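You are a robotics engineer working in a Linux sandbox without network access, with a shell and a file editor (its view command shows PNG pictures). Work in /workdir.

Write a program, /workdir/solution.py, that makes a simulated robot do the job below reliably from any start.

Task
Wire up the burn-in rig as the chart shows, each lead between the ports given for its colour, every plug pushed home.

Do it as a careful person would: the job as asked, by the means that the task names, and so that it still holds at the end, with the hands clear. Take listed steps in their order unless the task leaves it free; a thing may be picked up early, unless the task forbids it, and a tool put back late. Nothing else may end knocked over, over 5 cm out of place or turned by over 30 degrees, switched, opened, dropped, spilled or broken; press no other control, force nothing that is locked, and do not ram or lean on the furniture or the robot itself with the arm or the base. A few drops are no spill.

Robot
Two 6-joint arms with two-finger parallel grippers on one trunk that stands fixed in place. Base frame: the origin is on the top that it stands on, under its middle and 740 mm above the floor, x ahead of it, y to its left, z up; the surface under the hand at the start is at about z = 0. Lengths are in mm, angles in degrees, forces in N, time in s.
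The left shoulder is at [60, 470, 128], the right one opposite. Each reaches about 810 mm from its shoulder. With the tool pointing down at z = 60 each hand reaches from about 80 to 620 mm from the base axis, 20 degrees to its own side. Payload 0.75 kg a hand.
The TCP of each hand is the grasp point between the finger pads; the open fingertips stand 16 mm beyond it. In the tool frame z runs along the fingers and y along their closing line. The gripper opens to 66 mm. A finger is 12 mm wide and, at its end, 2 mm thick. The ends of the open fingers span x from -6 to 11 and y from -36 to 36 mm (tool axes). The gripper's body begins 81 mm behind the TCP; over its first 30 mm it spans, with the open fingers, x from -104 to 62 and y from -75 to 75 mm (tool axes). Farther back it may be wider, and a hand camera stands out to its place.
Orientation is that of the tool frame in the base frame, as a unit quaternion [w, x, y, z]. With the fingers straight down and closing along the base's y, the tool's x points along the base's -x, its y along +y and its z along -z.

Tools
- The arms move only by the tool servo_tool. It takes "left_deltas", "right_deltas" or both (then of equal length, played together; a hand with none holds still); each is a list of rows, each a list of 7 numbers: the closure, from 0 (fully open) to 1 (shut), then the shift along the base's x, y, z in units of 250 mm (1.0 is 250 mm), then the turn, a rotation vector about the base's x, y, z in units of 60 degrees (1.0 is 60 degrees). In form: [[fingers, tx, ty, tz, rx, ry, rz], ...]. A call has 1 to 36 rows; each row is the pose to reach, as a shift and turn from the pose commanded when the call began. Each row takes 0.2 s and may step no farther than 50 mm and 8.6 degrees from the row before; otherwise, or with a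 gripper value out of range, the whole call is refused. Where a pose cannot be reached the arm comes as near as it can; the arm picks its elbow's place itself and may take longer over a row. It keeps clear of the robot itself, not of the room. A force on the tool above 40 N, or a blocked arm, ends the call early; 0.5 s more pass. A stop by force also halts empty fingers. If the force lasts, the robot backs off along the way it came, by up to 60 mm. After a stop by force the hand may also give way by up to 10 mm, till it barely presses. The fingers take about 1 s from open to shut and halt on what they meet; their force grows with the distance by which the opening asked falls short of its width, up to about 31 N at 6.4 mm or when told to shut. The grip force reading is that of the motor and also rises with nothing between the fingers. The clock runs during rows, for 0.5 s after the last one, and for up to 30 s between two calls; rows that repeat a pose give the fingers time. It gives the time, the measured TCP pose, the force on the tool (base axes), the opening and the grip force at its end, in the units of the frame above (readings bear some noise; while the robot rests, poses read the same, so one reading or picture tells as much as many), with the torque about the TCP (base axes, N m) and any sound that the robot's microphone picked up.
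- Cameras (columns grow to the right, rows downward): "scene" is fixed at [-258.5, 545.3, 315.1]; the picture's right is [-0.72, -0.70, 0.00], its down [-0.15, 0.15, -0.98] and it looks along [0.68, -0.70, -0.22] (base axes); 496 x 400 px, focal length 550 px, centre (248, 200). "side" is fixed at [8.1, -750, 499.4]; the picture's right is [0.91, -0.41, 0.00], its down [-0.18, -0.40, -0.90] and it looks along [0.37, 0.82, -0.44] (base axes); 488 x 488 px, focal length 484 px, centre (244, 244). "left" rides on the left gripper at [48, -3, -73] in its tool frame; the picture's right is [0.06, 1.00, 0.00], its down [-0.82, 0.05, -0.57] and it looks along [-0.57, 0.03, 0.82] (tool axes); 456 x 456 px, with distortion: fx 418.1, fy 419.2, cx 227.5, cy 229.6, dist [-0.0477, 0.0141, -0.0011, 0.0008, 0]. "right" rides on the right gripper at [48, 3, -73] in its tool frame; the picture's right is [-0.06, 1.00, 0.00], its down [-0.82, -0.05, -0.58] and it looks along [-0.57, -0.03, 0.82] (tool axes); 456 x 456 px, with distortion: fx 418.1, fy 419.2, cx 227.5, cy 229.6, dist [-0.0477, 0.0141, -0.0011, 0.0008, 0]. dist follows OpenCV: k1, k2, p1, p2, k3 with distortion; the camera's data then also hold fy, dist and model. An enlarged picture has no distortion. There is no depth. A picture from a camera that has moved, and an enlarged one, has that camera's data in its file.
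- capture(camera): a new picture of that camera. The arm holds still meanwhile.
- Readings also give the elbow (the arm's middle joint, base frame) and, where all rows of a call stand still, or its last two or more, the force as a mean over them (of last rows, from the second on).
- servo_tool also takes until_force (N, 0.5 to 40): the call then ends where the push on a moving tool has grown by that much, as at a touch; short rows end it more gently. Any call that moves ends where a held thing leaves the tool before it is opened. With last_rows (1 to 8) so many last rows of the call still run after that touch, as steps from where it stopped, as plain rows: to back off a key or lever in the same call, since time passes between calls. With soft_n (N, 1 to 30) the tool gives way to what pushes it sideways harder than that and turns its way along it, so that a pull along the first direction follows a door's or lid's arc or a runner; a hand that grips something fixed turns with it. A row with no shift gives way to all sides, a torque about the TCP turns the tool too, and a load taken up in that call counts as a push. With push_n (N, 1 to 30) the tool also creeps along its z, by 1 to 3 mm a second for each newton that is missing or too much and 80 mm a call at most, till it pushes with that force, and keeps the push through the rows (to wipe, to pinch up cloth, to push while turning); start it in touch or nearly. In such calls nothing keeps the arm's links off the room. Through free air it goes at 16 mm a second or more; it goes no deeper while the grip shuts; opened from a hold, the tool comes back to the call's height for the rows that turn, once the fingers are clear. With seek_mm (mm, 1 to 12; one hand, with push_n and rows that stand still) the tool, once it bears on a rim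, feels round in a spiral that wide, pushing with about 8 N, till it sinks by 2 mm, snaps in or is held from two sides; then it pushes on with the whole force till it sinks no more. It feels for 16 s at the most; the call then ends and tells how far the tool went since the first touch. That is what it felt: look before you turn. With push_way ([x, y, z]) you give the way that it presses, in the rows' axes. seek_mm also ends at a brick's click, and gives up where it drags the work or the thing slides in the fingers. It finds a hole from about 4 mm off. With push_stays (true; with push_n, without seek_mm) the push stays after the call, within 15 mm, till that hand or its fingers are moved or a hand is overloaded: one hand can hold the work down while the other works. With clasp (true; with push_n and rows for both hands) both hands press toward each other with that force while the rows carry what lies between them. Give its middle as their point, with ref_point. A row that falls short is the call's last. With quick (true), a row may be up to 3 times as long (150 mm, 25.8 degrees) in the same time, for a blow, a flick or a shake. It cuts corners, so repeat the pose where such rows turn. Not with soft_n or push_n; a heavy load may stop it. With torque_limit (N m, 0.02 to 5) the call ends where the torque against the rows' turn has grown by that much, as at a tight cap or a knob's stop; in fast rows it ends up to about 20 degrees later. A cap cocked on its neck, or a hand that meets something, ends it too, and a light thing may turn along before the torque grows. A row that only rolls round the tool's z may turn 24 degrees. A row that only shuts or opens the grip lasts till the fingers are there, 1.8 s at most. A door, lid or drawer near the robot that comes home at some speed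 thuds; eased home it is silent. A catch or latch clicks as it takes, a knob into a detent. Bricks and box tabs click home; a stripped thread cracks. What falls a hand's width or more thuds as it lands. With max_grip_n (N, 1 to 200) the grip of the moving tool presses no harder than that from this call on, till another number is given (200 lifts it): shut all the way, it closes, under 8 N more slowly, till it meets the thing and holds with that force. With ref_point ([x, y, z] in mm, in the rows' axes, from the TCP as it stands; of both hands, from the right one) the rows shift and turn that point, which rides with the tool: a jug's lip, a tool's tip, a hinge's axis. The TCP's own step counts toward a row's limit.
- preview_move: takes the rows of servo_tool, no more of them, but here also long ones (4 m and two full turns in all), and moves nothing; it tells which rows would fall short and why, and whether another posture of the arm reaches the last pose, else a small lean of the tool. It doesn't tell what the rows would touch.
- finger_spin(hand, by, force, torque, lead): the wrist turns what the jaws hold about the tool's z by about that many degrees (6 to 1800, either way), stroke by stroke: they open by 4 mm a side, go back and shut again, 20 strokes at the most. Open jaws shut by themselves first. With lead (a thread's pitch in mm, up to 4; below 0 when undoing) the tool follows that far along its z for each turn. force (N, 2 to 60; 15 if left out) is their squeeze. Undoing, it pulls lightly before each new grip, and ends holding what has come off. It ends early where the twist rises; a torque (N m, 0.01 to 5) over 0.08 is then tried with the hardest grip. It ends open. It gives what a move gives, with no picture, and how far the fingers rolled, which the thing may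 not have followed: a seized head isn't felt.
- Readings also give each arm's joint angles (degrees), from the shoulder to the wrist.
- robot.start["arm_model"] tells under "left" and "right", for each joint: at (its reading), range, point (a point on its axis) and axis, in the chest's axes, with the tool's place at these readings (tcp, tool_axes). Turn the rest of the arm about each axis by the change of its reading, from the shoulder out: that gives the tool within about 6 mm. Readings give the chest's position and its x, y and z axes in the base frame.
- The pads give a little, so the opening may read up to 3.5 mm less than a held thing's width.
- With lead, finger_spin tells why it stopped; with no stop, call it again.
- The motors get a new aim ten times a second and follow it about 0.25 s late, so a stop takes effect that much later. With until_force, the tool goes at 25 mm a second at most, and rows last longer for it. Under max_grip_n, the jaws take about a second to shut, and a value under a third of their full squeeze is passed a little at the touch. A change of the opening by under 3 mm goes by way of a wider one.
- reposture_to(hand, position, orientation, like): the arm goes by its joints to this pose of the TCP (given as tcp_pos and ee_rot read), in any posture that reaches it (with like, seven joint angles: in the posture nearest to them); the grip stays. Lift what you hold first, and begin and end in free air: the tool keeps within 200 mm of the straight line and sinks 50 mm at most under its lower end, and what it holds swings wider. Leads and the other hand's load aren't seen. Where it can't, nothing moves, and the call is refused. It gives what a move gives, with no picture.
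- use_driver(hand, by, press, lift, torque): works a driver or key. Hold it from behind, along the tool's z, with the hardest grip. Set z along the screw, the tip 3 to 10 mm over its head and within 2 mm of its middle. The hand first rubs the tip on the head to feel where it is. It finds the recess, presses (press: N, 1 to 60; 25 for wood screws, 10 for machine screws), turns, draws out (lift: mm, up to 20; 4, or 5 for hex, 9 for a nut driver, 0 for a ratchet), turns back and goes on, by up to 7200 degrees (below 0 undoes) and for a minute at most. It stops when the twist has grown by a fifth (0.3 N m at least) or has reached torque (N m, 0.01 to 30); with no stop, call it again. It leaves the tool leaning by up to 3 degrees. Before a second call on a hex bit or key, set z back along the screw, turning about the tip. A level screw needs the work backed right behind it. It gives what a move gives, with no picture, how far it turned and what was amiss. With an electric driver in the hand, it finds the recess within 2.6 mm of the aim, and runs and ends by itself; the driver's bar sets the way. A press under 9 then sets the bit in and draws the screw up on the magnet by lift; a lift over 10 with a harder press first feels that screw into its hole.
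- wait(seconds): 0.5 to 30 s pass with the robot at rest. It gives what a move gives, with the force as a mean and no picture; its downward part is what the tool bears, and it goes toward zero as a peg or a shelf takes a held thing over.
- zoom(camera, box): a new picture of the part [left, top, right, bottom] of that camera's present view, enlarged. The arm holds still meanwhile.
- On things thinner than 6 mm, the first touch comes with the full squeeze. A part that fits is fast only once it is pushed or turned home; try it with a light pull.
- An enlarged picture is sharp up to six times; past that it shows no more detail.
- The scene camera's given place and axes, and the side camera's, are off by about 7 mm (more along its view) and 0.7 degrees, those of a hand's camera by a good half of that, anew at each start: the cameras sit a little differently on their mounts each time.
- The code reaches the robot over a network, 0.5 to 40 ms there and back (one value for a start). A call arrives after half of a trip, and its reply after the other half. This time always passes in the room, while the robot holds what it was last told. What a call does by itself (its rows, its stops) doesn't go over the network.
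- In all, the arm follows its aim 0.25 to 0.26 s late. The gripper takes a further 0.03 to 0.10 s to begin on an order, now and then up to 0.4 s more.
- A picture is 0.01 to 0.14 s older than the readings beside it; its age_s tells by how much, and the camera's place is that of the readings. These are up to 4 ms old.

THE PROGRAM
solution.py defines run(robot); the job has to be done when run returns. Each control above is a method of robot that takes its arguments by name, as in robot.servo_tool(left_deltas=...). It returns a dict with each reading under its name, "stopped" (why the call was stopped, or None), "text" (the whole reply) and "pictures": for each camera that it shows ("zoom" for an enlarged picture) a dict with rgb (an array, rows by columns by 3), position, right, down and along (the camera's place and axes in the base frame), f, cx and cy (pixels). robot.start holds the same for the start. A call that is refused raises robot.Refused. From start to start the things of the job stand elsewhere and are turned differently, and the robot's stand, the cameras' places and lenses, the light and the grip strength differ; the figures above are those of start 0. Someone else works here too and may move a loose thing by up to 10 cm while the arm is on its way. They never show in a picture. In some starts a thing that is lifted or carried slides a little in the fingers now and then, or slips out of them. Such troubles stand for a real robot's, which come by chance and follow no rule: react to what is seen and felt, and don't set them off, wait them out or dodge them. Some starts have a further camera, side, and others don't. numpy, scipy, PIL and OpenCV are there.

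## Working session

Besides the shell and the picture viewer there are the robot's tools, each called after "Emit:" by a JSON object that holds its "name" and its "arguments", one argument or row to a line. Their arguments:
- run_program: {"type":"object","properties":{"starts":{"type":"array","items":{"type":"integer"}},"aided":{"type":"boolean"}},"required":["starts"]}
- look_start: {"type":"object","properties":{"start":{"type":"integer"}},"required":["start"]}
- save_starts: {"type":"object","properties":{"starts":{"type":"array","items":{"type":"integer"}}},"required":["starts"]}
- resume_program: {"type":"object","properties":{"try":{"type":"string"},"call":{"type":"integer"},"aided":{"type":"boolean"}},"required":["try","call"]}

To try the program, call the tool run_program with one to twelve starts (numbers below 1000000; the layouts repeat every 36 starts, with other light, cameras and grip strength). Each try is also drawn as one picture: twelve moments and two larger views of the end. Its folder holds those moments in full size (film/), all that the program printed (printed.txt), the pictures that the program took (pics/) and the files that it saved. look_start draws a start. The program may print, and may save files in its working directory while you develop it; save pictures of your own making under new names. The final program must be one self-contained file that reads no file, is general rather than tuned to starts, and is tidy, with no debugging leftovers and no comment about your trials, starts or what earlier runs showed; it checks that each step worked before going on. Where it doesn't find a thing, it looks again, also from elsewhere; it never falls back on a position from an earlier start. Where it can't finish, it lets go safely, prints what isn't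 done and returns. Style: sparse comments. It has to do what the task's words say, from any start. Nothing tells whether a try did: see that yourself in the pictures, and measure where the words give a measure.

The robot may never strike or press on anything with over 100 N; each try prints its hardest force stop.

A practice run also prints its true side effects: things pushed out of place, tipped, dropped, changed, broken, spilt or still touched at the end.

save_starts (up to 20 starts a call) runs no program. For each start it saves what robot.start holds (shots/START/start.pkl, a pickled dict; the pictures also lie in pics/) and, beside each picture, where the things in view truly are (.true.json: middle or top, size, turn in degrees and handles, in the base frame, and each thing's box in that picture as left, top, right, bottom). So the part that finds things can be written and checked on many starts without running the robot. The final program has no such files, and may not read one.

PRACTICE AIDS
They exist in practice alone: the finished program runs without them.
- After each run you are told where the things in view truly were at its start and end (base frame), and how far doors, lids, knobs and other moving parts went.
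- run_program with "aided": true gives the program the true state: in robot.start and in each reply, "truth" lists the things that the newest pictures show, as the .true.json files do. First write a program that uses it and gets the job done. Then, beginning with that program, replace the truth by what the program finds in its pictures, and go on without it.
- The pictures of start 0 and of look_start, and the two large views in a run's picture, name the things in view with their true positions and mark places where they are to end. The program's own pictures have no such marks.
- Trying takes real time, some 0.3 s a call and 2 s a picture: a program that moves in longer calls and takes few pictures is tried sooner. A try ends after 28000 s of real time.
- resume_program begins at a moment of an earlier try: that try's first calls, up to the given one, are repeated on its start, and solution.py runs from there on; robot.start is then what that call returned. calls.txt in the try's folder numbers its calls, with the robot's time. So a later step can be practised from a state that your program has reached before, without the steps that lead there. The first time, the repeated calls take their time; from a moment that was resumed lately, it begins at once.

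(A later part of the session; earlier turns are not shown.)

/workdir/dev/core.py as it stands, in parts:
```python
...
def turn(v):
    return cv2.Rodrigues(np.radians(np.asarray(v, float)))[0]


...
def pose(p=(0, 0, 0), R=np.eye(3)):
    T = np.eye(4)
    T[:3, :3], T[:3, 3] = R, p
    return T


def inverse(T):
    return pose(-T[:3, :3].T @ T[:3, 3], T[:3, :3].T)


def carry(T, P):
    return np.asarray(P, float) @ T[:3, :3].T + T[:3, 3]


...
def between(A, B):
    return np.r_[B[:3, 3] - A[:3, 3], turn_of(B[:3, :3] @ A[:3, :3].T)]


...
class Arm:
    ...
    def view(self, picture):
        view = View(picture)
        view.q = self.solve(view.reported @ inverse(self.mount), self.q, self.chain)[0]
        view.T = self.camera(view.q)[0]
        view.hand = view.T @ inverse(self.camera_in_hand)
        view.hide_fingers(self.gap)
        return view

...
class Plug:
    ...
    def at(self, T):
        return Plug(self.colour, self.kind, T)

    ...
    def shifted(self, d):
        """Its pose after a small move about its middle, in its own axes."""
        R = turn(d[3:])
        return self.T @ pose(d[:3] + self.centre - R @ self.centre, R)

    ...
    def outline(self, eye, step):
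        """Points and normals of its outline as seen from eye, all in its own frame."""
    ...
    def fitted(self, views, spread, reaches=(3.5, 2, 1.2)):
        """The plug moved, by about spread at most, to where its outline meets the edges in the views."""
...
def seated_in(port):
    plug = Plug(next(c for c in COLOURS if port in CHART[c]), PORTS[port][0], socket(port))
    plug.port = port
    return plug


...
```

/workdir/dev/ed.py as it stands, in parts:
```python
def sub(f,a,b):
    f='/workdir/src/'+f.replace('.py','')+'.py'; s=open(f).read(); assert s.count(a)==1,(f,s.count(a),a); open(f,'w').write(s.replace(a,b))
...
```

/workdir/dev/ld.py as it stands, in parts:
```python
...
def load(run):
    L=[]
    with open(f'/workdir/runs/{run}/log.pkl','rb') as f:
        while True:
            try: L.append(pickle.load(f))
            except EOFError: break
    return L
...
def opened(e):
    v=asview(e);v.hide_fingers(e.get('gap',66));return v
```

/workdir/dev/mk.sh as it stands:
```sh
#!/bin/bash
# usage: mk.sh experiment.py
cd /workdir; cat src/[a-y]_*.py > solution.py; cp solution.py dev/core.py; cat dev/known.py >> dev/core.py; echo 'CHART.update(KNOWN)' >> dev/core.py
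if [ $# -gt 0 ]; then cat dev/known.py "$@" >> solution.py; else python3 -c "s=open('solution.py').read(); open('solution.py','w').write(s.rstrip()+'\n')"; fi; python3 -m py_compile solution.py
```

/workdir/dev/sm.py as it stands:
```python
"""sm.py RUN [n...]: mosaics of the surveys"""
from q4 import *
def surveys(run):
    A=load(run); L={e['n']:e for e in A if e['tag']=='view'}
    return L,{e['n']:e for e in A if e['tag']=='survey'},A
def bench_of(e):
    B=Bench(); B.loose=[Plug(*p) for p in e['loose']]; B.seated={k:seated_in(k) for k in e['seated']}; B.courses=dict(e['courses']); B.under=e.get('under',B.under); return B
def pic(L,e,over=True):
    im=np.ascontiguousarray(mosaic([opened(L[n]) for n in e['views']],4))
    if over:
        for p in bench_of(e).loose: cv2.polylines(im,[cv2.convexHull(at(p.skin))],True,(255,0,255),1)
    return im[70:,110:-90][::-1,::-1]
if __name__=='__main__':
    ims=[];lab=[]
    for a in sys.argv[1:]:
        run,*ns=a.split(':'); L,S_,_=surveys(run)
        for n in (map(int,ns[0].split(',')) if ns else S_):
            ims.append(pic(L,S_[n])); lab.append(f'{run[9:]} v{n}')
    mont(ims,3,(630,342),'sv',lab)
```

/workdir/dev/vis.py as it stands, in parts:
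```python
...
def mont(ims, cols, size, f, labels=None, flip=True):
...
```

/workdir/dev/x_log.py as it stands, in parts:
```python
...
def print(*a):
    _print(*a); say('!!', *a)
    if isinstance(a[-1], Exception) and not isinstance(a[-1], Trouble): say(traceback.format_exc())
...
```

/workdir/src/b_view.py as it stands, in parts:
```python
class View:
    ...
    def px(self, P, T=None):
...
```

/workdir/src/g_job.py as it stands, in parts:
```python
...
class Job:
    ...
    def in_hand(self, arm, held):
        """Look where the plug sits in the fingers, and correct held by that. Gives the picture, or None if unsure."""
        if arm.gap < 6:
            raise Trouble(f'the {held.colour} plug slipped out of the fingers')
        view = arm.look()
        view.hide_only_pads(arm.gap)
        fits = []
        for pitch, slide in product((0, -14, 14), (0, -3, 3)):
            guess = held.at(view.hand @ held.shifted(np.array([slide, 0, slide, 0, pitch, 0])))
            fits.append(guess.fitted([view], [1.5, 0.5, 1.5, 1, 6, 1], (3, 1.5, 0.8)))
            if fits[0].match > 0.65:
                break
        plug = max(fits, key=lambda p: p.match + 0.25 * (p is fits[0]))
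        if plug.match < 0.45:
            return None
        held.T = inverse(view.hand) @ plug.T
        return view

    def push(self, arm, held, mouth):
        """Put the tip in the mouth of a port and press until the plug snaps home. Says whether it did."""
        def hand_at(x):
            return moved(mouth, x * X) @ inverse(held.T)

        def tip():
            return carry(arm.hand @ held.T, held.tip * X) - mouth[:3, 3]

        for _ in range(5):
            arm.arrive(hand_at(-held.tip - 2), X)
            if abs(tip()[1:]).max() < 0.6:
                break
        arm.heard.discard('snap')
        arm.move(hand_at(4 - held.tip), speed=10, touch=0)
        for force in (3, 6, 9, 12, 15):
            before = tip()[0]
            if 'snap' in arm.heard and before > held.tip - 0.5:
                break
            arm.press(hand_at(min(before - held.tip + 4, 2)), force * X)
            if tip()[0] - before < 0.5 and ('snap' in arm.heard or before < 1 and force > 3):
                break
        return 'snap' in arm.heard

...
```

```bash
cd /workdir/dev && cat ed.py && python3 - <<'E'
from ed import *
sub('g_job', """        fits = []
        for pitch, slide in product((0, -14, 14), (0, -3, 3)):
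            guess = held.at(view.hand @ held.shifted(np.array([slide, 0, slide, 0, pitch, 0])))
            fits.append(guess.fitted([view], [1.5, 0.5, 1.5, 1, 6, 1], (3, 1.5, 0.8)))
            if fits[0].match > 0.65:
                break
        plug = max(fits, key=lambda p: p.match + 0.25 * (p is fits[0]))
        if plug.match < 0.45:
            return None
""", """        guesses = [held.at(view.hand @ held.shifted(np.array([slide, 0, slide, 0, pitch, 0])))
                   for pitch, slide in product((0, -14, 14), (0, -3, 3))]
        fits = [guess.fitted([view], [1.5, 0.5, 1.5, 1, 6, 1], (3, 1.5, 0.8)) for guess in guesses]
        plug = max(fits, key=lambda p: p.match + 0.25 * (p is fits[0]))
        # in the shade of the fingers white looks like the mat
        if plug.match < 0.45 or plug.fill < 0.8 and plug.colour != 'white':
            return None
""")
sub('g_job', """            if 'snap' in arm.heard and before > held.tip - 0.5:
                break
""", """            if before > held.tip + (-0.5 if 'snap' in arm.heard else 4.5):
                break
""")
E
cd /workdir; dev/mk.sh dev/x_log.py; awk 'length>120' src/*.py; grep -n "4.5" src/g_job.py
```

```text
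def sub(f,a,b):
    f='/workdir/src/'+f.replace('.py','')+'.py'; s=open(f).read(); assert s.count(a)==1,(f,s.count(a),a); open(f,'w').write(s.replace(a,b))
def cut(f,a,b,new):
    f='/workdir/src/'+f.replace('.py','')+'.py'; s=open(f).read(); i=s.index(a); j=s.index(b,i) if b else len(s); open(f,'w').write(s[:i]+new+s[j:])
329:            if before > held.tip + (-0.5 if 'snap' in arm.heard else 4.5):
```

Emit:
{"name": "run_program", "arguments": {
  "starts": [144,145,147,149,151,153,157,158,164,172,177,178]
}}

```text
start 144: the program ran to its end; ended at 1145 s after 707 calls; force stops 0; side effects: none; picture: runs/024_start144/film.png
truly, at the start (base frame, mm): black lead middle [270.0, 74.0, 2.0]; black plug middle [379.0, 124.0, 6.0], turned -76.0 degrees; black plug middle [390.0, 79.0, 6.0], turned -76.0 degrees; red lead middle [244.0, -205.0, 2.0]; red plug middle [340.0, -132.0, 5.0], turned -64.0 degrees; red plug middle [361.0, -172.0, 5.0], turned -64.0 degrees; yellow lead middle [280.0, 270.0, 2.0]; yellow plug middle [389.0, 222.0, 5.0], turned -125.0 degrees; yellow plug middle [363.0, 184.0, 5.0], turned -125.0 degrees; blue lead middle [238.0, -278.0, 2.0]; blue plug middle [345.0, -223.0, 5.0], turned -74.0 degrees; blue plug middle [358.0, -267.0, 5.0], turned -74.0 degrees; green lead middle [276.0, -64.0, 2.0]; green plug middle [377.0, 4.0, 5.0], turned -67.0 degrees; green plug middle [395.0, -38.0, 5.0], turned -67.0 degrees; white lead middle [311.0, -340.0, 2.0]
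truly, at the end (base frame, mm): black lead middle [343.0, 144.0, 11.0]; black plug middle [460.0, 170.0, 24.0], turned -89.0 degrees; black plug middle [461.0, 111.0, 24.0], turned -90.0 degrees; red lead middle [349.0, -21.0, 10.0]; red plug middle [459.0, 69.0, 24.0], turned -90.0 degrees; red plug middle [460.0, -67.0, 24.0], turned -90.0 degrees; yellow lead middle [352.0, -66.0, 13.0]; yellow plug middle [459.0, 27.0, 24.0], turned -90.0 degrees; yellow plug middle [460.0, -159.0, 24.0], turned -90.0 degrees; blue lead middle [360.0, -139.0, 10.0]; blue plug middle [459.0, -15.0, 23.0], turned -89.0 degrees; blue plug middle [460.0, -254.0, 24.0], turned -90.0 degrees; green lead middle [354.0, -193.0, 12.0]; green plug middle [463.0, -109.0, 24.0], turned -90.0 degrees; green plug middle [463.0, -296.0, 24.0], turned -90.0 degrees; white lead middle [345.0, -268.0, 10.0]

start 145: the program ran to its end; ended at 1221 s after 733 calls; force stops 0; side effects: none; picture: runs/024_start145/film.png
truly, at the start (base frame, mm): black lead middle [249.0, 36.0, 2.0]; black plug middle [361.0, 80.0, 6.0], turned -80.0 degrees; black plug middle [370.0, 35.0, 6.0], turned -80.0 degrees; red lead middle [227.0, -164.0, 2.0]; red plug middle [324.0, -108.0, 5.0], turned -57.0 degrees; red plug middle [350.0, -146.0, 5.0], turned -57.0 degrees; yellow lead middle [181.0, 158.0, 2.0]; yellow plug middle [299.0, 172.0, 5.0], turned -94.0 degrees; yellow plug middle [296.0, 126.0, 5.0], turned -94.0 degrees; blue lead middle [198.0, -233.0, 2.0]; blue plug middle [319.0, -229.0, 5.0], turned -99.0 degrees; blue plug middle [312.0, -274.0, 5.0], turned -99.0 degrees; green lead middle [226.0, -38.0, 2.0]; green plug middle [342.0, 1.0, 5.0], turned -82.0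 degrees; green plug middle [348.0, -45.0, 5.0], turned -82.0 degrees; white lead middle [122.0, -248.0, 3.0]
truly, at the end (base frame, mm): black lead middle [321.0, 84.0, 14.0]; black plug middle [411.0, 170.0, 24.0], turned -89.0 degrees; black plug middle [411.0, 111.0, 24.0], turned -90.0 degrees; red lead middle [295.0, 0.0, 11.0]; red plug middle [409.0, 69.0, 24.0], turned -88.0 degrees; red plug middle [410.0, -67.0, 24.0], turned -90.0 degrees; yellow lead middle [325.0, -24.0, 18.0]; yellow plug middle [409.0, 27.0, 24.0], turned -90.0 degrees; yellow plug middle [410.0, -159.0, 24.0], turned -90.0 degrees; blue lead middle [318.0, -148.0, 13.0]; blue plug middle [409.0, -15.0, 24.0], turned -89.0 degrees; blue plug middle [410.0, -254.0, 24.0], turned -90.0 degrees; green lead middle [302.0, -203.0, 12.0]; green plug middle [413.0, -109.0, 24.0], turned -90.0 degrees; green plug middle [414.0, -296.0, 24.0], turned -90.0 degrees; white lead middle [331.0, -210.0, 12.0]

start 147: the program ran to its end; ended at 1493 s after 888 calls; force stops 0; side effects: none; picture: runs/024_start147/film.png
truly, at the start (base frame, mm): black lead middle [252.0, 173.0, 4.0]; black plug middle [369.0, 133.0, 6.0], turned -122.0 degrees; black plug middle [341.0, 99.0, 6.0], turned -113.0 degrees; red lead middle [309.0, -59.0, 2.0]; red plug middle [428.0, -79.0, 5.0], turned -111.0 degrees; red plug middle [413.0, -122.0, 5.0], turned -111.0 degrees; yellow lead middle [299.0, 182.0, 4.0]; yellow plug middle [401.0, 241.0, 5.0], turned -76.0 degrees; yellow plug middle [419.0, 197.0, 5.0], turned -71.0 degrees; blue lead middle [226.0, -209.0, 2.0]; blue plug middle [328.0, -146.0, 5.0], turned -69.0 degrees; blue plug middle [346.0, -188.0, 5.0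], turned -69.0 degrees; green lead middle [254.0, 44.0, 2.0]; green plug middle [371.0, 11.0, 5.0], turned -117.0 degrees; green plug middle [350.0, -31.0, 5.0], turned -117.0 degrees; white lead middle [268.0, -317.0, 2.0]
truly, at the end (base frame, mm): black lead middle [422.0, 146.0, 22.0]; black plug middle [461.0, 161.0, 24.0], turned 90.0 degrees; black plug middle [461.0, 220.0, 24.0], turned -89.0 degrees; red lead middle [345.0, 47.0, 9.0]; red plug middle [459.0, 119.0, 24.0], turned -89.0 degrees; red plug middle [460.0, -17.0, 24.0], turned -90.0 degrees; yellow lead middle [359.0, 8.0, 13.0]; yellow plug middle [459.0, 77.0, 24.0], turned -90.0 degrees; yellow plug middle [460.0, -109.0, 24.0], turned -91.0 degrees; blue lead middle [361.0, -93.0, 13.0]; blue plug middle [459.0, 35.0, 24.0], turned -90.0 degrees; blue plug middle [460.0, -204.0, 24.0], turned -90.0 degrees; green lead middle [364.0, -135.0, 10.0]; green plug middle [464.0, -59.0, 24.0], turned -90.0 degrees; green plug middle [464.0, -246.0, 24.0], turned -90.0 degrees; white lead middle [345.0, -217.0, 12.0]
Trying again: the fingers closed to 1.6 mm on the blue plug

start 149: the program ran to its end; ended at 1179 s after 731 calls; force stops 0; side effects: none; picture: runs/024_start149/film.png
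truly, at the start (base frame, mm): black lead middle [236.0, 124.0, 2.0]; black plug middle [352.0, 94.0, 6.0], turned -116.0 degrees; black plug middle [332.0, 52.0, 6.0], turned -116.0 degrees; red lead middle [219.0, -137.0, 2.0]; red plug middle [336.0, -107.0, 5.0], turned -87.0 degrees; red plug middle [339.0, -153.0, 5.0], turned -87.0 degrees; yellow lead middle [281.0, 269.0, 2.0]; yellow plug middle [395.0, 235.0, 5.0], turned -118.0 degrees; yellow plug middle [374.0, 194.0, 5.0], turned -118.0 degrees; blue lead middle [140.0, -273.0, 2.0]; blue plug middle [241.0, -206.0, 5.0], turned -68.0 degrees; blue plug middle [259.0, -249.0, 5.0], turned -68.0 degrees; green lead middle [244.0, -33.0, 2.0]; green plug middle [362.0, -4.0, 5.0], turned -87.0 degrees; green plug middle [364.0, -50.0, 5.0], turned -87.0 degrees; white lead middle [258.0, -322.0, 2.0]
truly, at the end (base frame, mm): black lead middle [294.0, 144.0, 11.0]; black plug middle [411.0, 170.0, 24.0], turned -90.0 degrees; black plug middle [411.0, 111.0, 24.0], turned -90.0 degrees; red lead middle [296.0, -12.0, 9.0]; red plug middle [409.0, 69.0, 24.0], turned -90.0 degrees; red plug middle [410.0, -67.0, 23.0], turned -90.0 degrees; yellow lead middle [302.0, -65.0, 14.0]; yellow plug middle [409.0, 27.0, 24.0], turned -90.0 degrees; yellow plug middle [410.0, -159.0, 24.0], turned -90.0 degrees; blue lead middle [311.0, -142.0, 12.0]; blue plug middle [409.0, -15.0, 24.0], turned -89.0 degrees; blue plug middle [410.0, -254.0, 24.0], turned -90.0 degrees; green lead middle [309.0, -179.0, 13.0]; green plug middle [413.0, -109.0, 24.0], turned -90.0 degrees; green plug middle [413.0, -296.0, 24.0], turned -90.0 degrees; white lead middle [295.0, -268.0, 11.0]

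start 151: the program ran to its end; ended at 1043 s after 643 calls; force stops 0; side effects: none; picture: runs/024_start151/film.png
truly, at the start (base frame, mm): black lead middle [288.0, 64.0, 3.0]; black plug middle [406.0, 88.0, 6.0], turned -89.0 degrees; black plug middle [406.0, 42.0, 6.0], turned -89.0 degrees; red lead middle [228.0, -221.0, 2.0]; red plug middle [346.0, -192.0, 5.0], turned -87.0 degrees; red plug middle [348.0, -238.0, 5.0], turned -87.0 degrees; yellow lead middle [218.0, 39.0, 2.0]; yellow plug middle [331.0, 76.0, 5.0], turned -83.0 degrees; yellow plug middle [337.0, 30.0, 5.0], turned -83.0 degrees; blue lead middle [314.0, -315.0, 2.0]; blue plug middle [432.0, -291.0, 5.0], turned -90.0 degrees; blue plug middle [433.0, -337.0, 5.0], turned -90.0 degrees; green lead middle [291.0, -93.0, 2.0]; green plug middle [409.0, -62.0, 5.0], turned -86.0 degrees; green plug middle [412.0, -108.0, 5.0], turned -86.0 degrees; white lead middle [310.0, -433.0, 2.0]
truly, at the end (base frame, mm): black lead middle [378.0, -18.0, 19.0]; black plug middle [461.0, 70.0, 24.0], turned -89.0 degrees; black plug middle [461.0, 11.0, 24.0], turned -90.0 degrees; red lead middle [345.0, -101.0, 9.0]; red plug middle [459.0, -31.0, 24.0], turned -89.0 degrees; red plug middle [460.0, -167.0, 24.0], turned -90.0 degrees; yellow lead middle [351.0, -165.0, 13.0]; yellow plug middle [458.0, -73.0, 25.0], turned -90.0 degrees; yellow plug middle [460.0, -259.0, 24.0], turned -90.0 degrees; blue lead middle [364.0, -241.0, 11.0]; blue plug middle [460.0, -115.0, 24.0], turned -90.0 degrees; blue plug middle [460.0, -354.0, 24.0], turned -90.0 degrees; green lead middle [353.0, -301.0, 12.0]; green plug middle [464.0, -209.0, 24.0], turned -90.0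 degrees; green plug middle [464.0, -396.0, 24.0], turned -90.0 degrees; white lead middle [345.0, -368.0, 10.0]

start 153: the program ran to its end; ended at 1213 s after 747 calls; force stops 0; side effects: none; picture: runs/024_start153/film.png
truly, at the start (base frame, mm): black lead middle [290.0, 166.0, 2.0]; black plug middle [410.0, 175.0, 6.0], turned -97.0 degrees; black plug middle [404.0, 130.0, 6.0], turned -97.0 degrees; red lead middle [268.0, -113.0, 4.0]; red plug middle [363.0, -51.0, 5.0], turned -55.0 degrees; red plug middle [390.0, -88.0, 5.0], turned -56.0 degrees; yellow lead middle [266.0, 236.0, 2.0]; yellow plug middle [380.0, 271.0, 5.0], turned -84.0 degrees; yellow plug middle [385.0, 225.0, 5.0], turned -84.0 degrees; blue lead middle [191.0, -144.0, 2.0]; blue plug middle [312.0, -139.0, 5.0], turned -99.0 degrees; blue plug middle [306.0, -184.0, 5.0], turned -99.0 degrees; green lead middle [205.0, 80.0, 2.0]; green plug middle [322.0, 115.0, 5.0], turned -84.0 degrees; green plug middle [327.0, 69.0, 5.0], turned -84.0 degrees; white lead middle [228.0, -266.0, 2.0]
truly, at the end (base frame, mm): black lead middle [343.0, 186.0, 11.0]; black plug middle [461.0, 220.0, 24.0], turned -90.0 degrees; black plug middle [460.0, 161.0, 24.0], turned -90.0 degrees; red lead middle [345.0, 53.0, 11.0]; red plug middle [459.0, 118.0, 24.0], turned -86.0 degrees; red plug middle [460.0, -17.0, 24.0], turned -90.0 degrees; yellow lead middle [352.0, -15.0, 14.0]; yellow plug middle [459.0, 77.0, 24.0], turned -90.0 degrees; yellow plug middle [460.0, -109.0, 24.0], turned -90.0 degrees; blue lead middle [358.0, -84.0, 11.0]; blue plug middle [459.0, 35.0, 24.0], turned -90.0 degrees; blue plug middle [460.0, -204.0, 24.0], turned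 -90.0 degrees; green lead middle [353.0, -151.0, 11.0]; green plug middle [464.0, -59.0, 24.0], turned -90.0 degrees; green plug middle [464.0, -246.0, 24.0], turned -90.0 degrees; white lead middle [345.0, -221.0, 12.0]

start 157: the program ran to its end; ended at 1096 s after 678 calls; force stops 0; side effects: none; picture: runs/024_start157/film.png
truly, at the start (base frame, mm): black lead middle [257.0, -17.0, 2.0]; black plug middle [345.0, 66.0, 6.0], turned -58.0 degrees; black plug middle [369.0, 27.0, 6.0], turned -58.0 degrees; red lead middle [214.0, -143.0, 2.0]; red plug middle [331.0, -111.0, 5.0], turned -86.0 degrees; red plug middle [335.0, -157.0, 5.0], turned -86.0 degrees; yellow lead middle [300.0, 118.0, 2.0]; yellow plug middle [377.0, 208.0, 5.0], turned -52.0 degrees; yellow plug middle [407.0, 173.0, 5.0], turned -52.0 degrees; blue lead middle [236.0, -252.0, 2.0]; blue plug middle [354.0, -231.0, 5.0], turned -91.0 degrees; blue plug middle [354.0, -277.0, 5.0], turned -91.0 degrees; green lead middle [256.0, -83.0, 4.0]; green plug middle [364.0, -37.0, 5.0], turned -80.0 degrees; green plug middle [380.0, -76.0, 5.0], turned -82.0 degrees; white lead middle [196.0, -316.0, 2.0]
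truly, at the end (base frame, mm): black lead middle [343.0, 146.0, 11.0]; black plug middle [460.0, 170.0, 24.0], turned -90.0 degrees; black plug middle [460.0, 111.0, 24.0], turned -90.0 degrees; red lead middle [346.0, -9.0, 10.0]; red plug middle [459.0, 69.0, 24.0], turned -90.0 degrees; red plug middle [460.0, -67.0, 24.0], turned -90.0 degrees; yellow lead middle [365.0, -53.0, 14.0]; yellow plug middle [459.0, 27.0, 24.0], turned -90.0 degrees; yellow plug middle [460.0, -159.0, 24.0], turned -90.0 degrees; blue lead middle [357.0, -142.0, 11.0]; blue plug middle [458.0, -16.0, 24.0], turned -85.0 degrees; blue plug middle [460.0, -254.0, 24.0], turned -90.0 degrees; green lead middle [358.0, -188.0, 11.0]; green plug middle [463.0, -109.0, 24.0], turned -90.0 degrees; green plug middle [463.0, -296.0, 24.0], turned -90.0 degrees; white lead middle [345.0, -267.0, 12.0]

start 158: the program ran to its end; ended at 1158 s after 708 calls; force stops 0; side effects: none; picture: runs/024_start158/film.png
truly, at the start (base frame, mm): black lead middle [309.0, 126.0, 2.0]; black plug middle [429.0, 130.0, 6.0], turned -99.0 degrees; black plug middle [422.0, 84.0, 6.0], turned -99.0 degrees; red lead middle [180.0, -65.0, 2.0]; red plug middle [296.0, -30.0, 5.0], turned -85.0 degrees; red plug middle [301.0, -76.0, 5.0], turned -85.0 degrees; yellow lead middle [291.0, 282.0, 2.0]; yellow plug middle [406.0, 253.0, 5.0], turned -115.0 degrees; yellow plug middle [387.0, 211.0, 5.0], turned -115.0 degrees; blue lead middle [299.0, -170.0, 2.0]; blue plug middle [417.0, -144.0, 5.0], turned -89.0 degrees; blue plug middle [419.0, -190.0, 5.0], turned -89.0 degrees; green lead middle [309.0, 6.0, 2.0]; green plug middle [429.0, -7.0, 5.0], turned -104.0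 degrees; green plug middle [417.0, -52.0, 5.0], turned -104.0 degrees; white lead middle [292.0, -262.0, 2.0]
truly, at the end (base frame, mm): black lead middle [373.0, 132.0, 14.0]; black plug middle [461.0, 220.0, 24.0], turned -89.0 degrees; black plug middle [461.0, 161.0, 24.0], turned -90.0 degrees; red lead middle [347.0, 31.0, 10.0]; red plug middle [459.0, 118.0, 24.0], turned -87.0 degrees; red plug middle [460.0, -17.0, 24.0], turned -90.0 degrees; yellow lead middle [369.0, 21.0, 18.0]; yellow plug middle [460.0, 77.0, 24.0], turned -90.0 degrees; yellow plug middle [460.0, -109.0, 24.0], turned -90.0 degrees; blue lead middle [361.0, -90.0, 11.0]; blue plug middle [459.0, 35.0, 24.0], turned -90.0 degrees; blue plug middle [460.0, -204.0, 24.0], turned -91.0 degrees; green lead middle [370.0, -121.0, 16.0]; green plug middle [463.0, -59.0, 24.0], turned -90.0 degrees; green plug middle [463.0, -246.0, 24.0], turned -90.0 degrees; white lead middle [345.0, -218.0, 12.0]

start 164: the program ran to its end; ended at 1294 s after 796 calls; force stops 0; side effects: none; picture: runs/024_start164/film.png
truly, at the start (base frame, mm): black lead middle [256.0, 101.0, 3.0]; black plug middle [373.0, 108.0, 6.0], turned -94.0 degrees; black plug middle [372.0, 62.0, 6.0], turned -100.0 degrees; red lead middle [264.0, -158.0, 4.0]; red plug middle [369.0, -95.0, 5.0], turned -70.0 degrees; red plug middle [383.0, -139.0, 5.0], turned -68.0 degrees; yellow lead middle [267.0, 163.0, 3.0]; yellow plug middle [370.0, 221.0, 5.0], turned -72.0 degrees; yellow plug middle [385.0, 178.0, 5.0], turned -72.0 degrees; blue lead middle [226.0, -186.0, 2.0]; blue plug middle [343.0, -211.0, 5.0], turned -108.0 degrees; blue plug middle [329.0, -253.0, 5.0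], turned -112.0 degrees; green lead middle [236.0, -27.0, 2.0]; green plug middle [357.0, -12.0, 5.0], turned -94.0 degrees; green plug middle [354.0, -58.0, 5.0], turned -94.0 degrees; white lead middle [275.0, -310.0, 2.0]
truly, at the end (base frame, mm): black lead middle [344.0, 143.0, 12.0]; black plug middle [461.0, 170.0, 24.0], turned -90.0 degrees; black plug middle [461.0, 111.0, 24.0], turned -90.0 degrees; red lead middle [344.0, -7.0, 10.0]; red plug middle [459.0, 68.0, 24.0], turned -86.0 degrees; red plug middle [460.0, -67.0, 24.0], turned -90.0 degrees; yellow lead middle [353.0, -60.0, 12.0]; yellow plug middle [459.0, 27.0, 24.0], turned -90.0 degrees; yellow plug middle [460.0, -159.0, 24.0], turned -90.0 degrees; blue lead middle [360.0, -144.0, 12.0]; blue plug middle [459.0, -15.0, 24.0], turned -90.0 degrees; blue plug middle [460.0, -254.0, 24.0], turned -90.0 degrees; green lead middle [359.0, -182.0, 9.0]; green plug middle [463.0, -109.0, 24.0], turned -90.0 degrees; green plug middle [463.0, -296.0, 24.0], turned -90.0 degrees; white lead middle [345.0, -271.0, 11.0]

start 172: the program ran to its end; ended at 1180 s after 715 calls; force stops 0; side effects: none; picture: runs/024_start172/film.png
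truly, at the start (base frame, mm): black lead middle [267.0, 151.0, 6.0]; black plug middle [366.0, 91.0, 6.0], turned -128.0 degrees; black plug middle [338.0, 55.0, 6.0], turned -128.0 degrees; red lead middle [252.0, -96.0, 2.0]; red plug middle [373.0, -89.0, 5.0], turned -91.0 degrees; red plug middle [367.0, -133.0, 5.0], turned -96.0 degrees; yellow lead middle [189.0, 124.0, 2.0]; yellow plug middle [292.0, 182.0, 5.0], turned -72.0 degrees; yellow plug middle [308.0, 139.0, 5.0], turned -72.0 degrees; blue lead middle [187.0, -218.0, 2.0]; blue plug middle [302.0, -183.0, 5.0], turned -84.0 degrees; blue plug middle [308.0, -229.0, 5.0], turned -84.0 degrees; green lead middle [185.0, -70.0, 3.0]; green plug middle [291.0, -6.0, 5.0], turned -70.0 degrees; green plug middle [301.0, -42.0, 5.0], turned -67.0 degrees; white lead middle [126.0, -307.0, 2.0]
truly, at the end (base frame, mm): black lead middle [295.0, 145.0, 12.0]; black plug middle [409.0, 170.0, 24.0], turned -89.0 degrees; black plug middle [411.0, 111.0, 24.0], turned -90.0 degrees; red lead middle [298.0, -16.0, 10.0]; red plug middle [409.0, 69.0, 24.0], turned -90.0 degrees; red plug middle [410.0, -67.0, 24.0], turned -90.0 degrees; yellow lead middle [306.0, -54.0, 12.0]; yellow plug middle [409.0, 27.0, 24.0], turned -90.0 degrees; yellow plug middle [410.0, -159.0, 24.0], turned -91.0 degrees; blue lead middle [311.0, -138.0, 11.0]; blue plug middle [409.0, -15.0, 24.0], turned -90.0 degrees; blue plug middle [410.0, -254.0, 24.0], turned -90.0 degrees; green lead middle [320.0, -167.0, 15.0]; green plug middle [413.0, -109.0, 24.0], turned -90.0 degrees; green plug middle [413.0, -296.0, 24.0], turned -90.0 degrees; white lead middle [295.0, -271.0, 12.0]

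start 177: the program ran to its end; ended at 1186 s after 735 calls; force stops 0; side effects: none; picture: runs/024_start177/film.png
truly, at the start (base frame, mm): black lead middle [317.0, 207.0, 4.0]; black plug middle [431.0, 169.0, 6.0], turned -119.0 degrees; black plug middle [408.0, 130.0, 6.0], turned -119.0 degrees; red lead middle [222.0, -90.0, 2.0]; red plug middle [333.0, -43.0, 5.0], turned -78.0 degrees; red plug middle [343.0, -88.0, 5.0], turned -78.0 degrees; yellow lead middle [279.0, 207.0, 3.0]; yellow plug middle [382.0, 276.0, 5.0], turned -67.0 degrees; yellow plug middle [384.0, 240.0, 5.0], turned -57.0 degrees; blue lead middle [167.0, -184.0, 2.0]; blue plug middle [281.0, -144.0, 5.0], turned -82.0 degrees; blue plug middle [288.0, -189.0, 5.0], turned -82.0 degrees; green lead middle [287.0, 7.0, 2.0]; green plug middle [398.0, 56.0, 5.0], turned -77.0 degrees; green plug middle [409.0, 11.0, 5.0], turned -77.0 degrees; white lead middle [285.0, -245.0, 2.0]
truly, at the end (base frame, mm): black lead middle [343.0, 194.0, 11.0]; black plug middle [460.0, 220.0, 24.0], turned -89.0 degrees; black plug middle [461.0, 161.0, 24.0], turned -90.0 degrees; red lead middle [344.0, 46.0, 10.0]; red plug middle [459.0, 119.0, 24.0], turned -89.0 degrees; red plug middle [460.0, -17.0, 24.0], turned -91.0 degrees; yellow lead middle [352.0, -16.0, 12.0]; yellow plug middle [459.0, 77.0, 24.0], turned -89.0 degrees; yellow plug middle [460.0, -109.0, 24.0], turned -90.0 degrees; blue lead middle [358.0, -85.0, 14.0]; blue plug middle [459.0, 35.0, 24.0], turned -90.0 degrees; blue plug middle [460.0, -204.0, 24.0], turned -91.0 degrees; green lead middle [353.0, -151.0, 11.0]; green plug middle [464.0, -59.0, 24.0], turned -90.0 degrees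; green plug middle [464.0, -246.0, 24.0], turned -90.0 degrees; white lead middle [345.0, -219.0, 10.0]

start 178: the program ran to its end; ended at 974 s after 590 calls; force stops 0; side effects: none; picture: runs/024_start178/film.png
truly, at the start (base frame, mm): black lead middle [270.0, -12.0, 3.0]; black plug middle [386.0, 17.0, 6.0], turned -90.0 degrees; black plug middle [386.0, -29.0, 6.0], turned -90.0 degrees; red lead middle [220.0, -179.0, 2.0]; red plug middle [341.0, -160.0, 5.0], turned -90.0 degrees; red plug middle [338.0, -204.0, 5.0], turned -96.0 degrees; yellow lead middle [181.0, -28.0, 2.0]; yellow plug middle [293.0, 10.0, 5.0], turned -83.0 degrees; yellow plug middle [300.0, -35.0, 5.0], turned -83.0 degrees; blue lead middle [220.0, -254.0, 2.0]; blue plug middle [331.0, -243.0, 5.0], turned -101.0 degrees; blue plug middle [343.0, -291.0, 5.0], turned -104.0 degrees; green lead middle [298.0, -115.0, 2.0]; green plug middle [415.0, -114.0, 5.0], turned -90.0 degrees; green plug middle [414.0, -160.0, 5.0], turned -90.0 degrees; white lead middle [313.0, -414.0, 2.0]
truly, at the end (base frame, mm): black lead middle [345.0, 90.0, 11.0]; black plug middle [461.0, 120.0, 24.0], turned -90.0 degrees; black plug middle [461.0, 61.0, 24.0], turned -89.0 degrees; red lead middle [347.0, -65.0, 12.0]; red plug middle [459.0, 19.0, 24.0], turned -90.0 degrees; red plug middle [460.0, -117.0, 24.0], turned -90.0 degrees; yellow lead middle [366.0, -88.0, 16.0]; yellow plug middle [459.0, -23.0, 24.0], turned -91.0 degrees; yellow plug middle [460.0, -209.0, 24.0], turned -90.0 degrees; blue lead middle [358.0, -187.0, 11.0]; blue plug middle [460.0, -65.0, 24.0], turned -90.0 degrees; blue plug middle [460.0, -304.0, 24.0], turned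 -92.0 degrees; green lead middle [369.0, -216.0, 16.0]; green plug middle [464.0, -159.0, 24.0], turned -90.0 degrees; green plug middle [464.0, -346.0, 24.0], turned -90.0 degrees; white lead middle [345.0, -319.0, 10.0]
```

```bash
cd /workdir; for d in runs/024_*; do echo "== $d"; grep "!!\|NUDGE\|PRESS\|END\|CHART\|checked\|pop\|thud" $d/say.txt | cut -c1-170; done
```

```text
== runs/024_start144
[76s v22] CHART ok
[679s v130]   in hand [-2.3 -0.  -3.  -0.   4.6  0.2]  !! slid
[690s v130]   !! push failed
[705s v131]   !! push failed
[708s v132]   !! NOT SEATED DOCK A SENSE 7
[1142s v217] checked True
[1145s v217] END real 2123
== runs/024_start145
[48s v14] CHART ok
[705s v126]   !! push failed
[1218s v217] checked True
[1221s v217] END real 2284
== runs/024_start147
[102s v29] CHART ok
[876s v160]   !! blocked [-188.3    7.7   18.5] [ 2.7 -1.3  4.3 -0.5 -0.5 -0. ] [ 2.3 -1.2  6.2]
[989s v177] !! unseen in inspect
[1168s v212] !! Trying again: the fingers closed to 1.6 mm on the blue plug
[1490s v275] checked True
[1493s v275] END real 2880
== runs/024_start149
[48s v14] CHART ok
[803s v153]   NUDGE
[861s v166]   NUDGE
[1175s v229] checked True
[1179s v229] END real 2039
== runs/024_start151
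[66s v20] CHART ok
[1040s v196] checked True
[1044s v196] END real 1829
== runs/024_start153
[48s v14] CHART ok
[859s v159]   in hand [0. 0. 0. 0. 0. 0.] !! unsure 
[860s v159]   !! NOT SEATED HUB DC 8
[975s v181]   in hand [0. 0. 0. 0. 0. 0.] !! unsure 
[976s v181]   !! NOT SEATED SUPPLY OUT 9
[1210s v231] checked True
[1213s v231] END real 2166
== runs/024_start157
[50s v15] CHART ok
[276s v55]   !! push failed
[292s v56]   !! push failed
[309s v57]   !! push failed
[1092s v200] checked True
[1096s v200] END real 2033
== runs/024_start158
[55s v17] CHART ok
[228s v49]   NUDGE
[1155s v216] checked True
[1158s v216] END real 2268
== runs/024_start164
[48s v14] CHART ok
[1110s v209]   !! push failed
[1291s v246] checked True
[1294s v246] END real 2441
== runs/024_start172
[58s v17] CHART ok
[761s v142]   NUDGE
[1177s v222] checked True
[1180s v222] END real 2116
== runs/024_start177
[50s v15] CHART ok
[1117s v203]   !! push failed
[1183s v218] checked True
[1186s v218] END real 2127
== runs/024_start178
[98s v28] CHART ok
[970s v172] checked True
[974s v172] END real 1792
```

View /workdir/runs/024_start172/film.png

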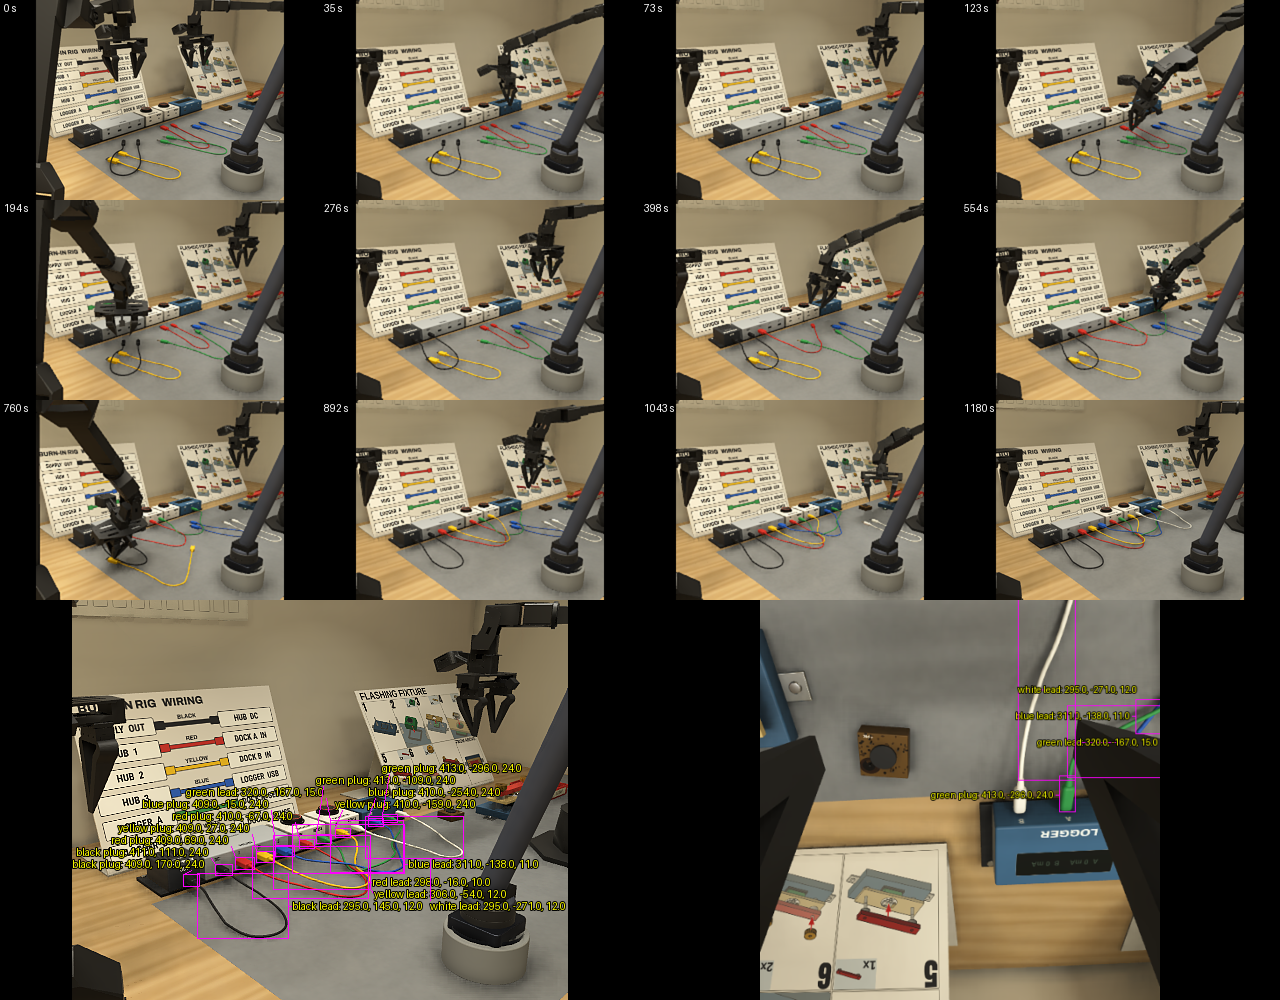

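```bash
cd /workdir && grep -B14 -A3 "SEATED SUPPLY OUT" runs/024_start172/say.txt | cut -c1-160; tail -5 runs/024_start172/say.txt; cat dev/r6.py; ls dev; cd dev; python3 - <<'E'
from r7 import *
A=load('024_start172'); print([(e['port'],e['views']) for e in A if e['tag']=='check'])
E
```

```text
[128s v30]   grip 2.2 9.9 31.2 low 1.5
[135s v30]   LAY grek(-159,-67,-14,m0.00)
[163s v39] survey blac(-85,141,-38) blac(-57,178,-38) reda(-52,-6,-1) redc(-56,-50,-6) yela(-131,264,18) yelc(-114,221,18) blua(-122,-101,6) bluc(-115,-146,5) g
[163s v39]   under yel<bla:0/2
[163s v39] PLAN blac(-57,178,-38) SUPPLY OUT  outlook 2.5 real 327
[186s v42]   seen left black dc [-57.0, 177.2, 5.4] y-38 r-2 p-0 m0.88 f1.00
[194s v43]   pick tilt 25 yaw -38 low 0.8 gap 24.0 run 0 back 0 cost 0.0 harm 0.0
[198s v43]   down [-59.8 179.4  19. ] [ 0.6 -1.   1.2 -0.1 -0.   0. ] [-2.1  2.   0.4]
[199s v43]   grip 10.5 11.7 5.3 low 2.6
[200s v43]   grip 2.2 11.0 31.9 low 2.5
[206s v44]   in hand [ 0.5  0.1 -0.8  0.1  0.8 -0.1]  
[210s v44]   press 3.0 [-4.4  0.1 -0.4 -0.1  0.5  0.1] [-9.   4.9  1.9]
[212s v44]   text None ['heard: snap']
[212s v44]   press 6.0 [-0.3  0.1 -0.5 -0.1  0.3  0.2] [-9.5  0.9  0.3]
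[212s v44]   SEATED SUPPLY OUT 1
[215s v44] PLAN blac(-87,140,-42,m0.00) HUB DC  outlook 2.5 real 404
[226s v47]   seen left black dc [-85.5, 140.7, 5.1] y-39 r0 p-1 m0.96 f1.00
[231s v48]   pick tilt 25 yaw -39 low 0.8 gap 24.0 run 0 back 0 cost 0.0 harm 0.0
[1125s v208]   press 12.0 [-0.5 -0.2  0.   0.1  0.8 -0.3] [-25.   -4.7   5.5]
[1125s v208]   SEATED DOCK B SENSE 12
[1128s v208] check 12
[1177s v222] checked True
[1180s v222] END real 2116
from sm import *
ims=[];lab=[]
for a in sys.argv[1:]:
    run,ns=a.split(':'); L={e['n']:e for e in load(run if '_' in run else '013_start'+run) if e['tag']=='view'}
    for n in ns.split(','): ims.append(L[int(n)]['rgb']); lab.append(f'{run[-2:]} v{n}')
mont(ims,5,380,'sv',lab)
__pycache__
all36.py
ba0.pkl
ba0.py
bench36.pkl
c1.py
c2.py
c3.py
c4.py
cache36.py
cam.py
core.py
e1.py
ed.py
fits.pkl
fits2.pkl
g1.py
kin.py
known.py
l1.py
ld.py
lg.sh
m.py
mk.sh
mont.py
mont2.py
o1.txt
o2.txt
obs.pkl
obs2.pkl
p1.py
p2.py
p3.py
plot.py
plugs36.pkl
q1.py
q2.py
q3.py
q4.py
q5.py
r1.py
r2.py
r3.py
r4.py
r5.py
r6.py
r7.py
r8.py
r9.py
rig.py
s1.py
s2.py
s3.py
s4.py
s5.py
s9.py
sm.py
surv13.pkl
sv.py
t1.py
t2.py
t3.py
t4.py
t5.py
t6.py
t7.py
t8.py
vis.py
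x1.py
x2.py
x3.py
x4.py
x5.py
x6.py
x7.py
x_arc.py
x_common.py
x_log.py
z1.py
[('LOGGER USB', [209, 210]), ('LOGGER A', [209, 210]), ('LOGGER B', [211, 212]), ('DOCK B IN', [213, 214]), ('DOCK B SENSE', [213, 214]), ('DOCK A IN', [215, 216]), ('DOCK A SENSE', [215, 216]), ('HUB DC', [217, 218]), ('HUB 1', [217, 218]), ('HUB 2', [219, 220]), ('HUB 3', [219, 220]), ('SUPPLY OUT', [221, 222])]
```

```bash
cd /workdir/dev && cat > s10.py <<'E'
from r7 import *
ims=[];lab=[]
for a in sys.argv[1:]:
    run,port=a.split(':'); A=load(run); L={e['n']:e for e in A if e['tag']=='view'}
    e=[e for e in A if e['tag']=='check' and e['port']==port][-1]; views=[opened(L[n]) for n in e['views']]
    home=seated_in(port)
    guesses = (home.at(home.T @ pose(x * X, turn(Z * yaw))) for x in (0, -6) for yaw in (0, -12, 12, -22, 22))
    plug = max((guess.fitted(views, [2, 0.5, 0.2, 3, 4, 5]) for guess in guesses), key=lambda p: p.score)
    print(a,between(home.T,plug.T).round(2),plug.score)
    for v in views:
        c=v.px(home.middle); k=4.5
        M=np.array([[k,0,235-k*c[0]],[0,k,235-k*c[1]]]); im=cv2.warpAffine((v.rgb/255)**.6*300,M,(470,470),flags=cv2.INTER_CUBIC).clip(0,255).astype(np.uint8)
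        for p,col in((home,(0,255,0)),(plug,(255,0,255))):
            P,_=p.outline(carry(inverse(p.T),v.T[:3,3]),2.)
            for q in v.px(carry(p.T,P))*k+M[:,2]: cv2.circle(im,(int(q[0]),int(q[1])),1,col,-1)
        ims.append(im); lab.append(a)
mont(ims,4,470,'sv',lab)
E
python3 s10.py "024_start172:SUPPLY OUT" "024_start178:SUPPLY OUT" "024_start157:HUB 3" "024_start151:HUB 2" "024_start153:HUB 1" "024_start178:HUB 1"
```

```text
024_start172:SUPPLY OUT [-0.4  -0.11  0.19 -2.42 -1.1   0.06] 0.7957804850238447
024_start178:SUPPLY OUT [ 0.79 -0.73  0.04 -3.1  -0.07 -0.87] 0.7237579138969464
024_start157:HUB 3 [-1.   -0.63  0.21  0.86 -1.12  4.47] 0.9991413298578433
024_start151:HUB 2 [-0.19  0.24 -0.19  3.49  1.76  0.12] 0.9249833114674222
024_start153:HUB 1 [-0.1  -0.6   0.33 -0.68  0.09  3.16] 0.9430402401654463
024_start178:HUB 1 [ 0.72 -0.64  0.16  0.19  0.32  0.45] 0.9705649420637711
```

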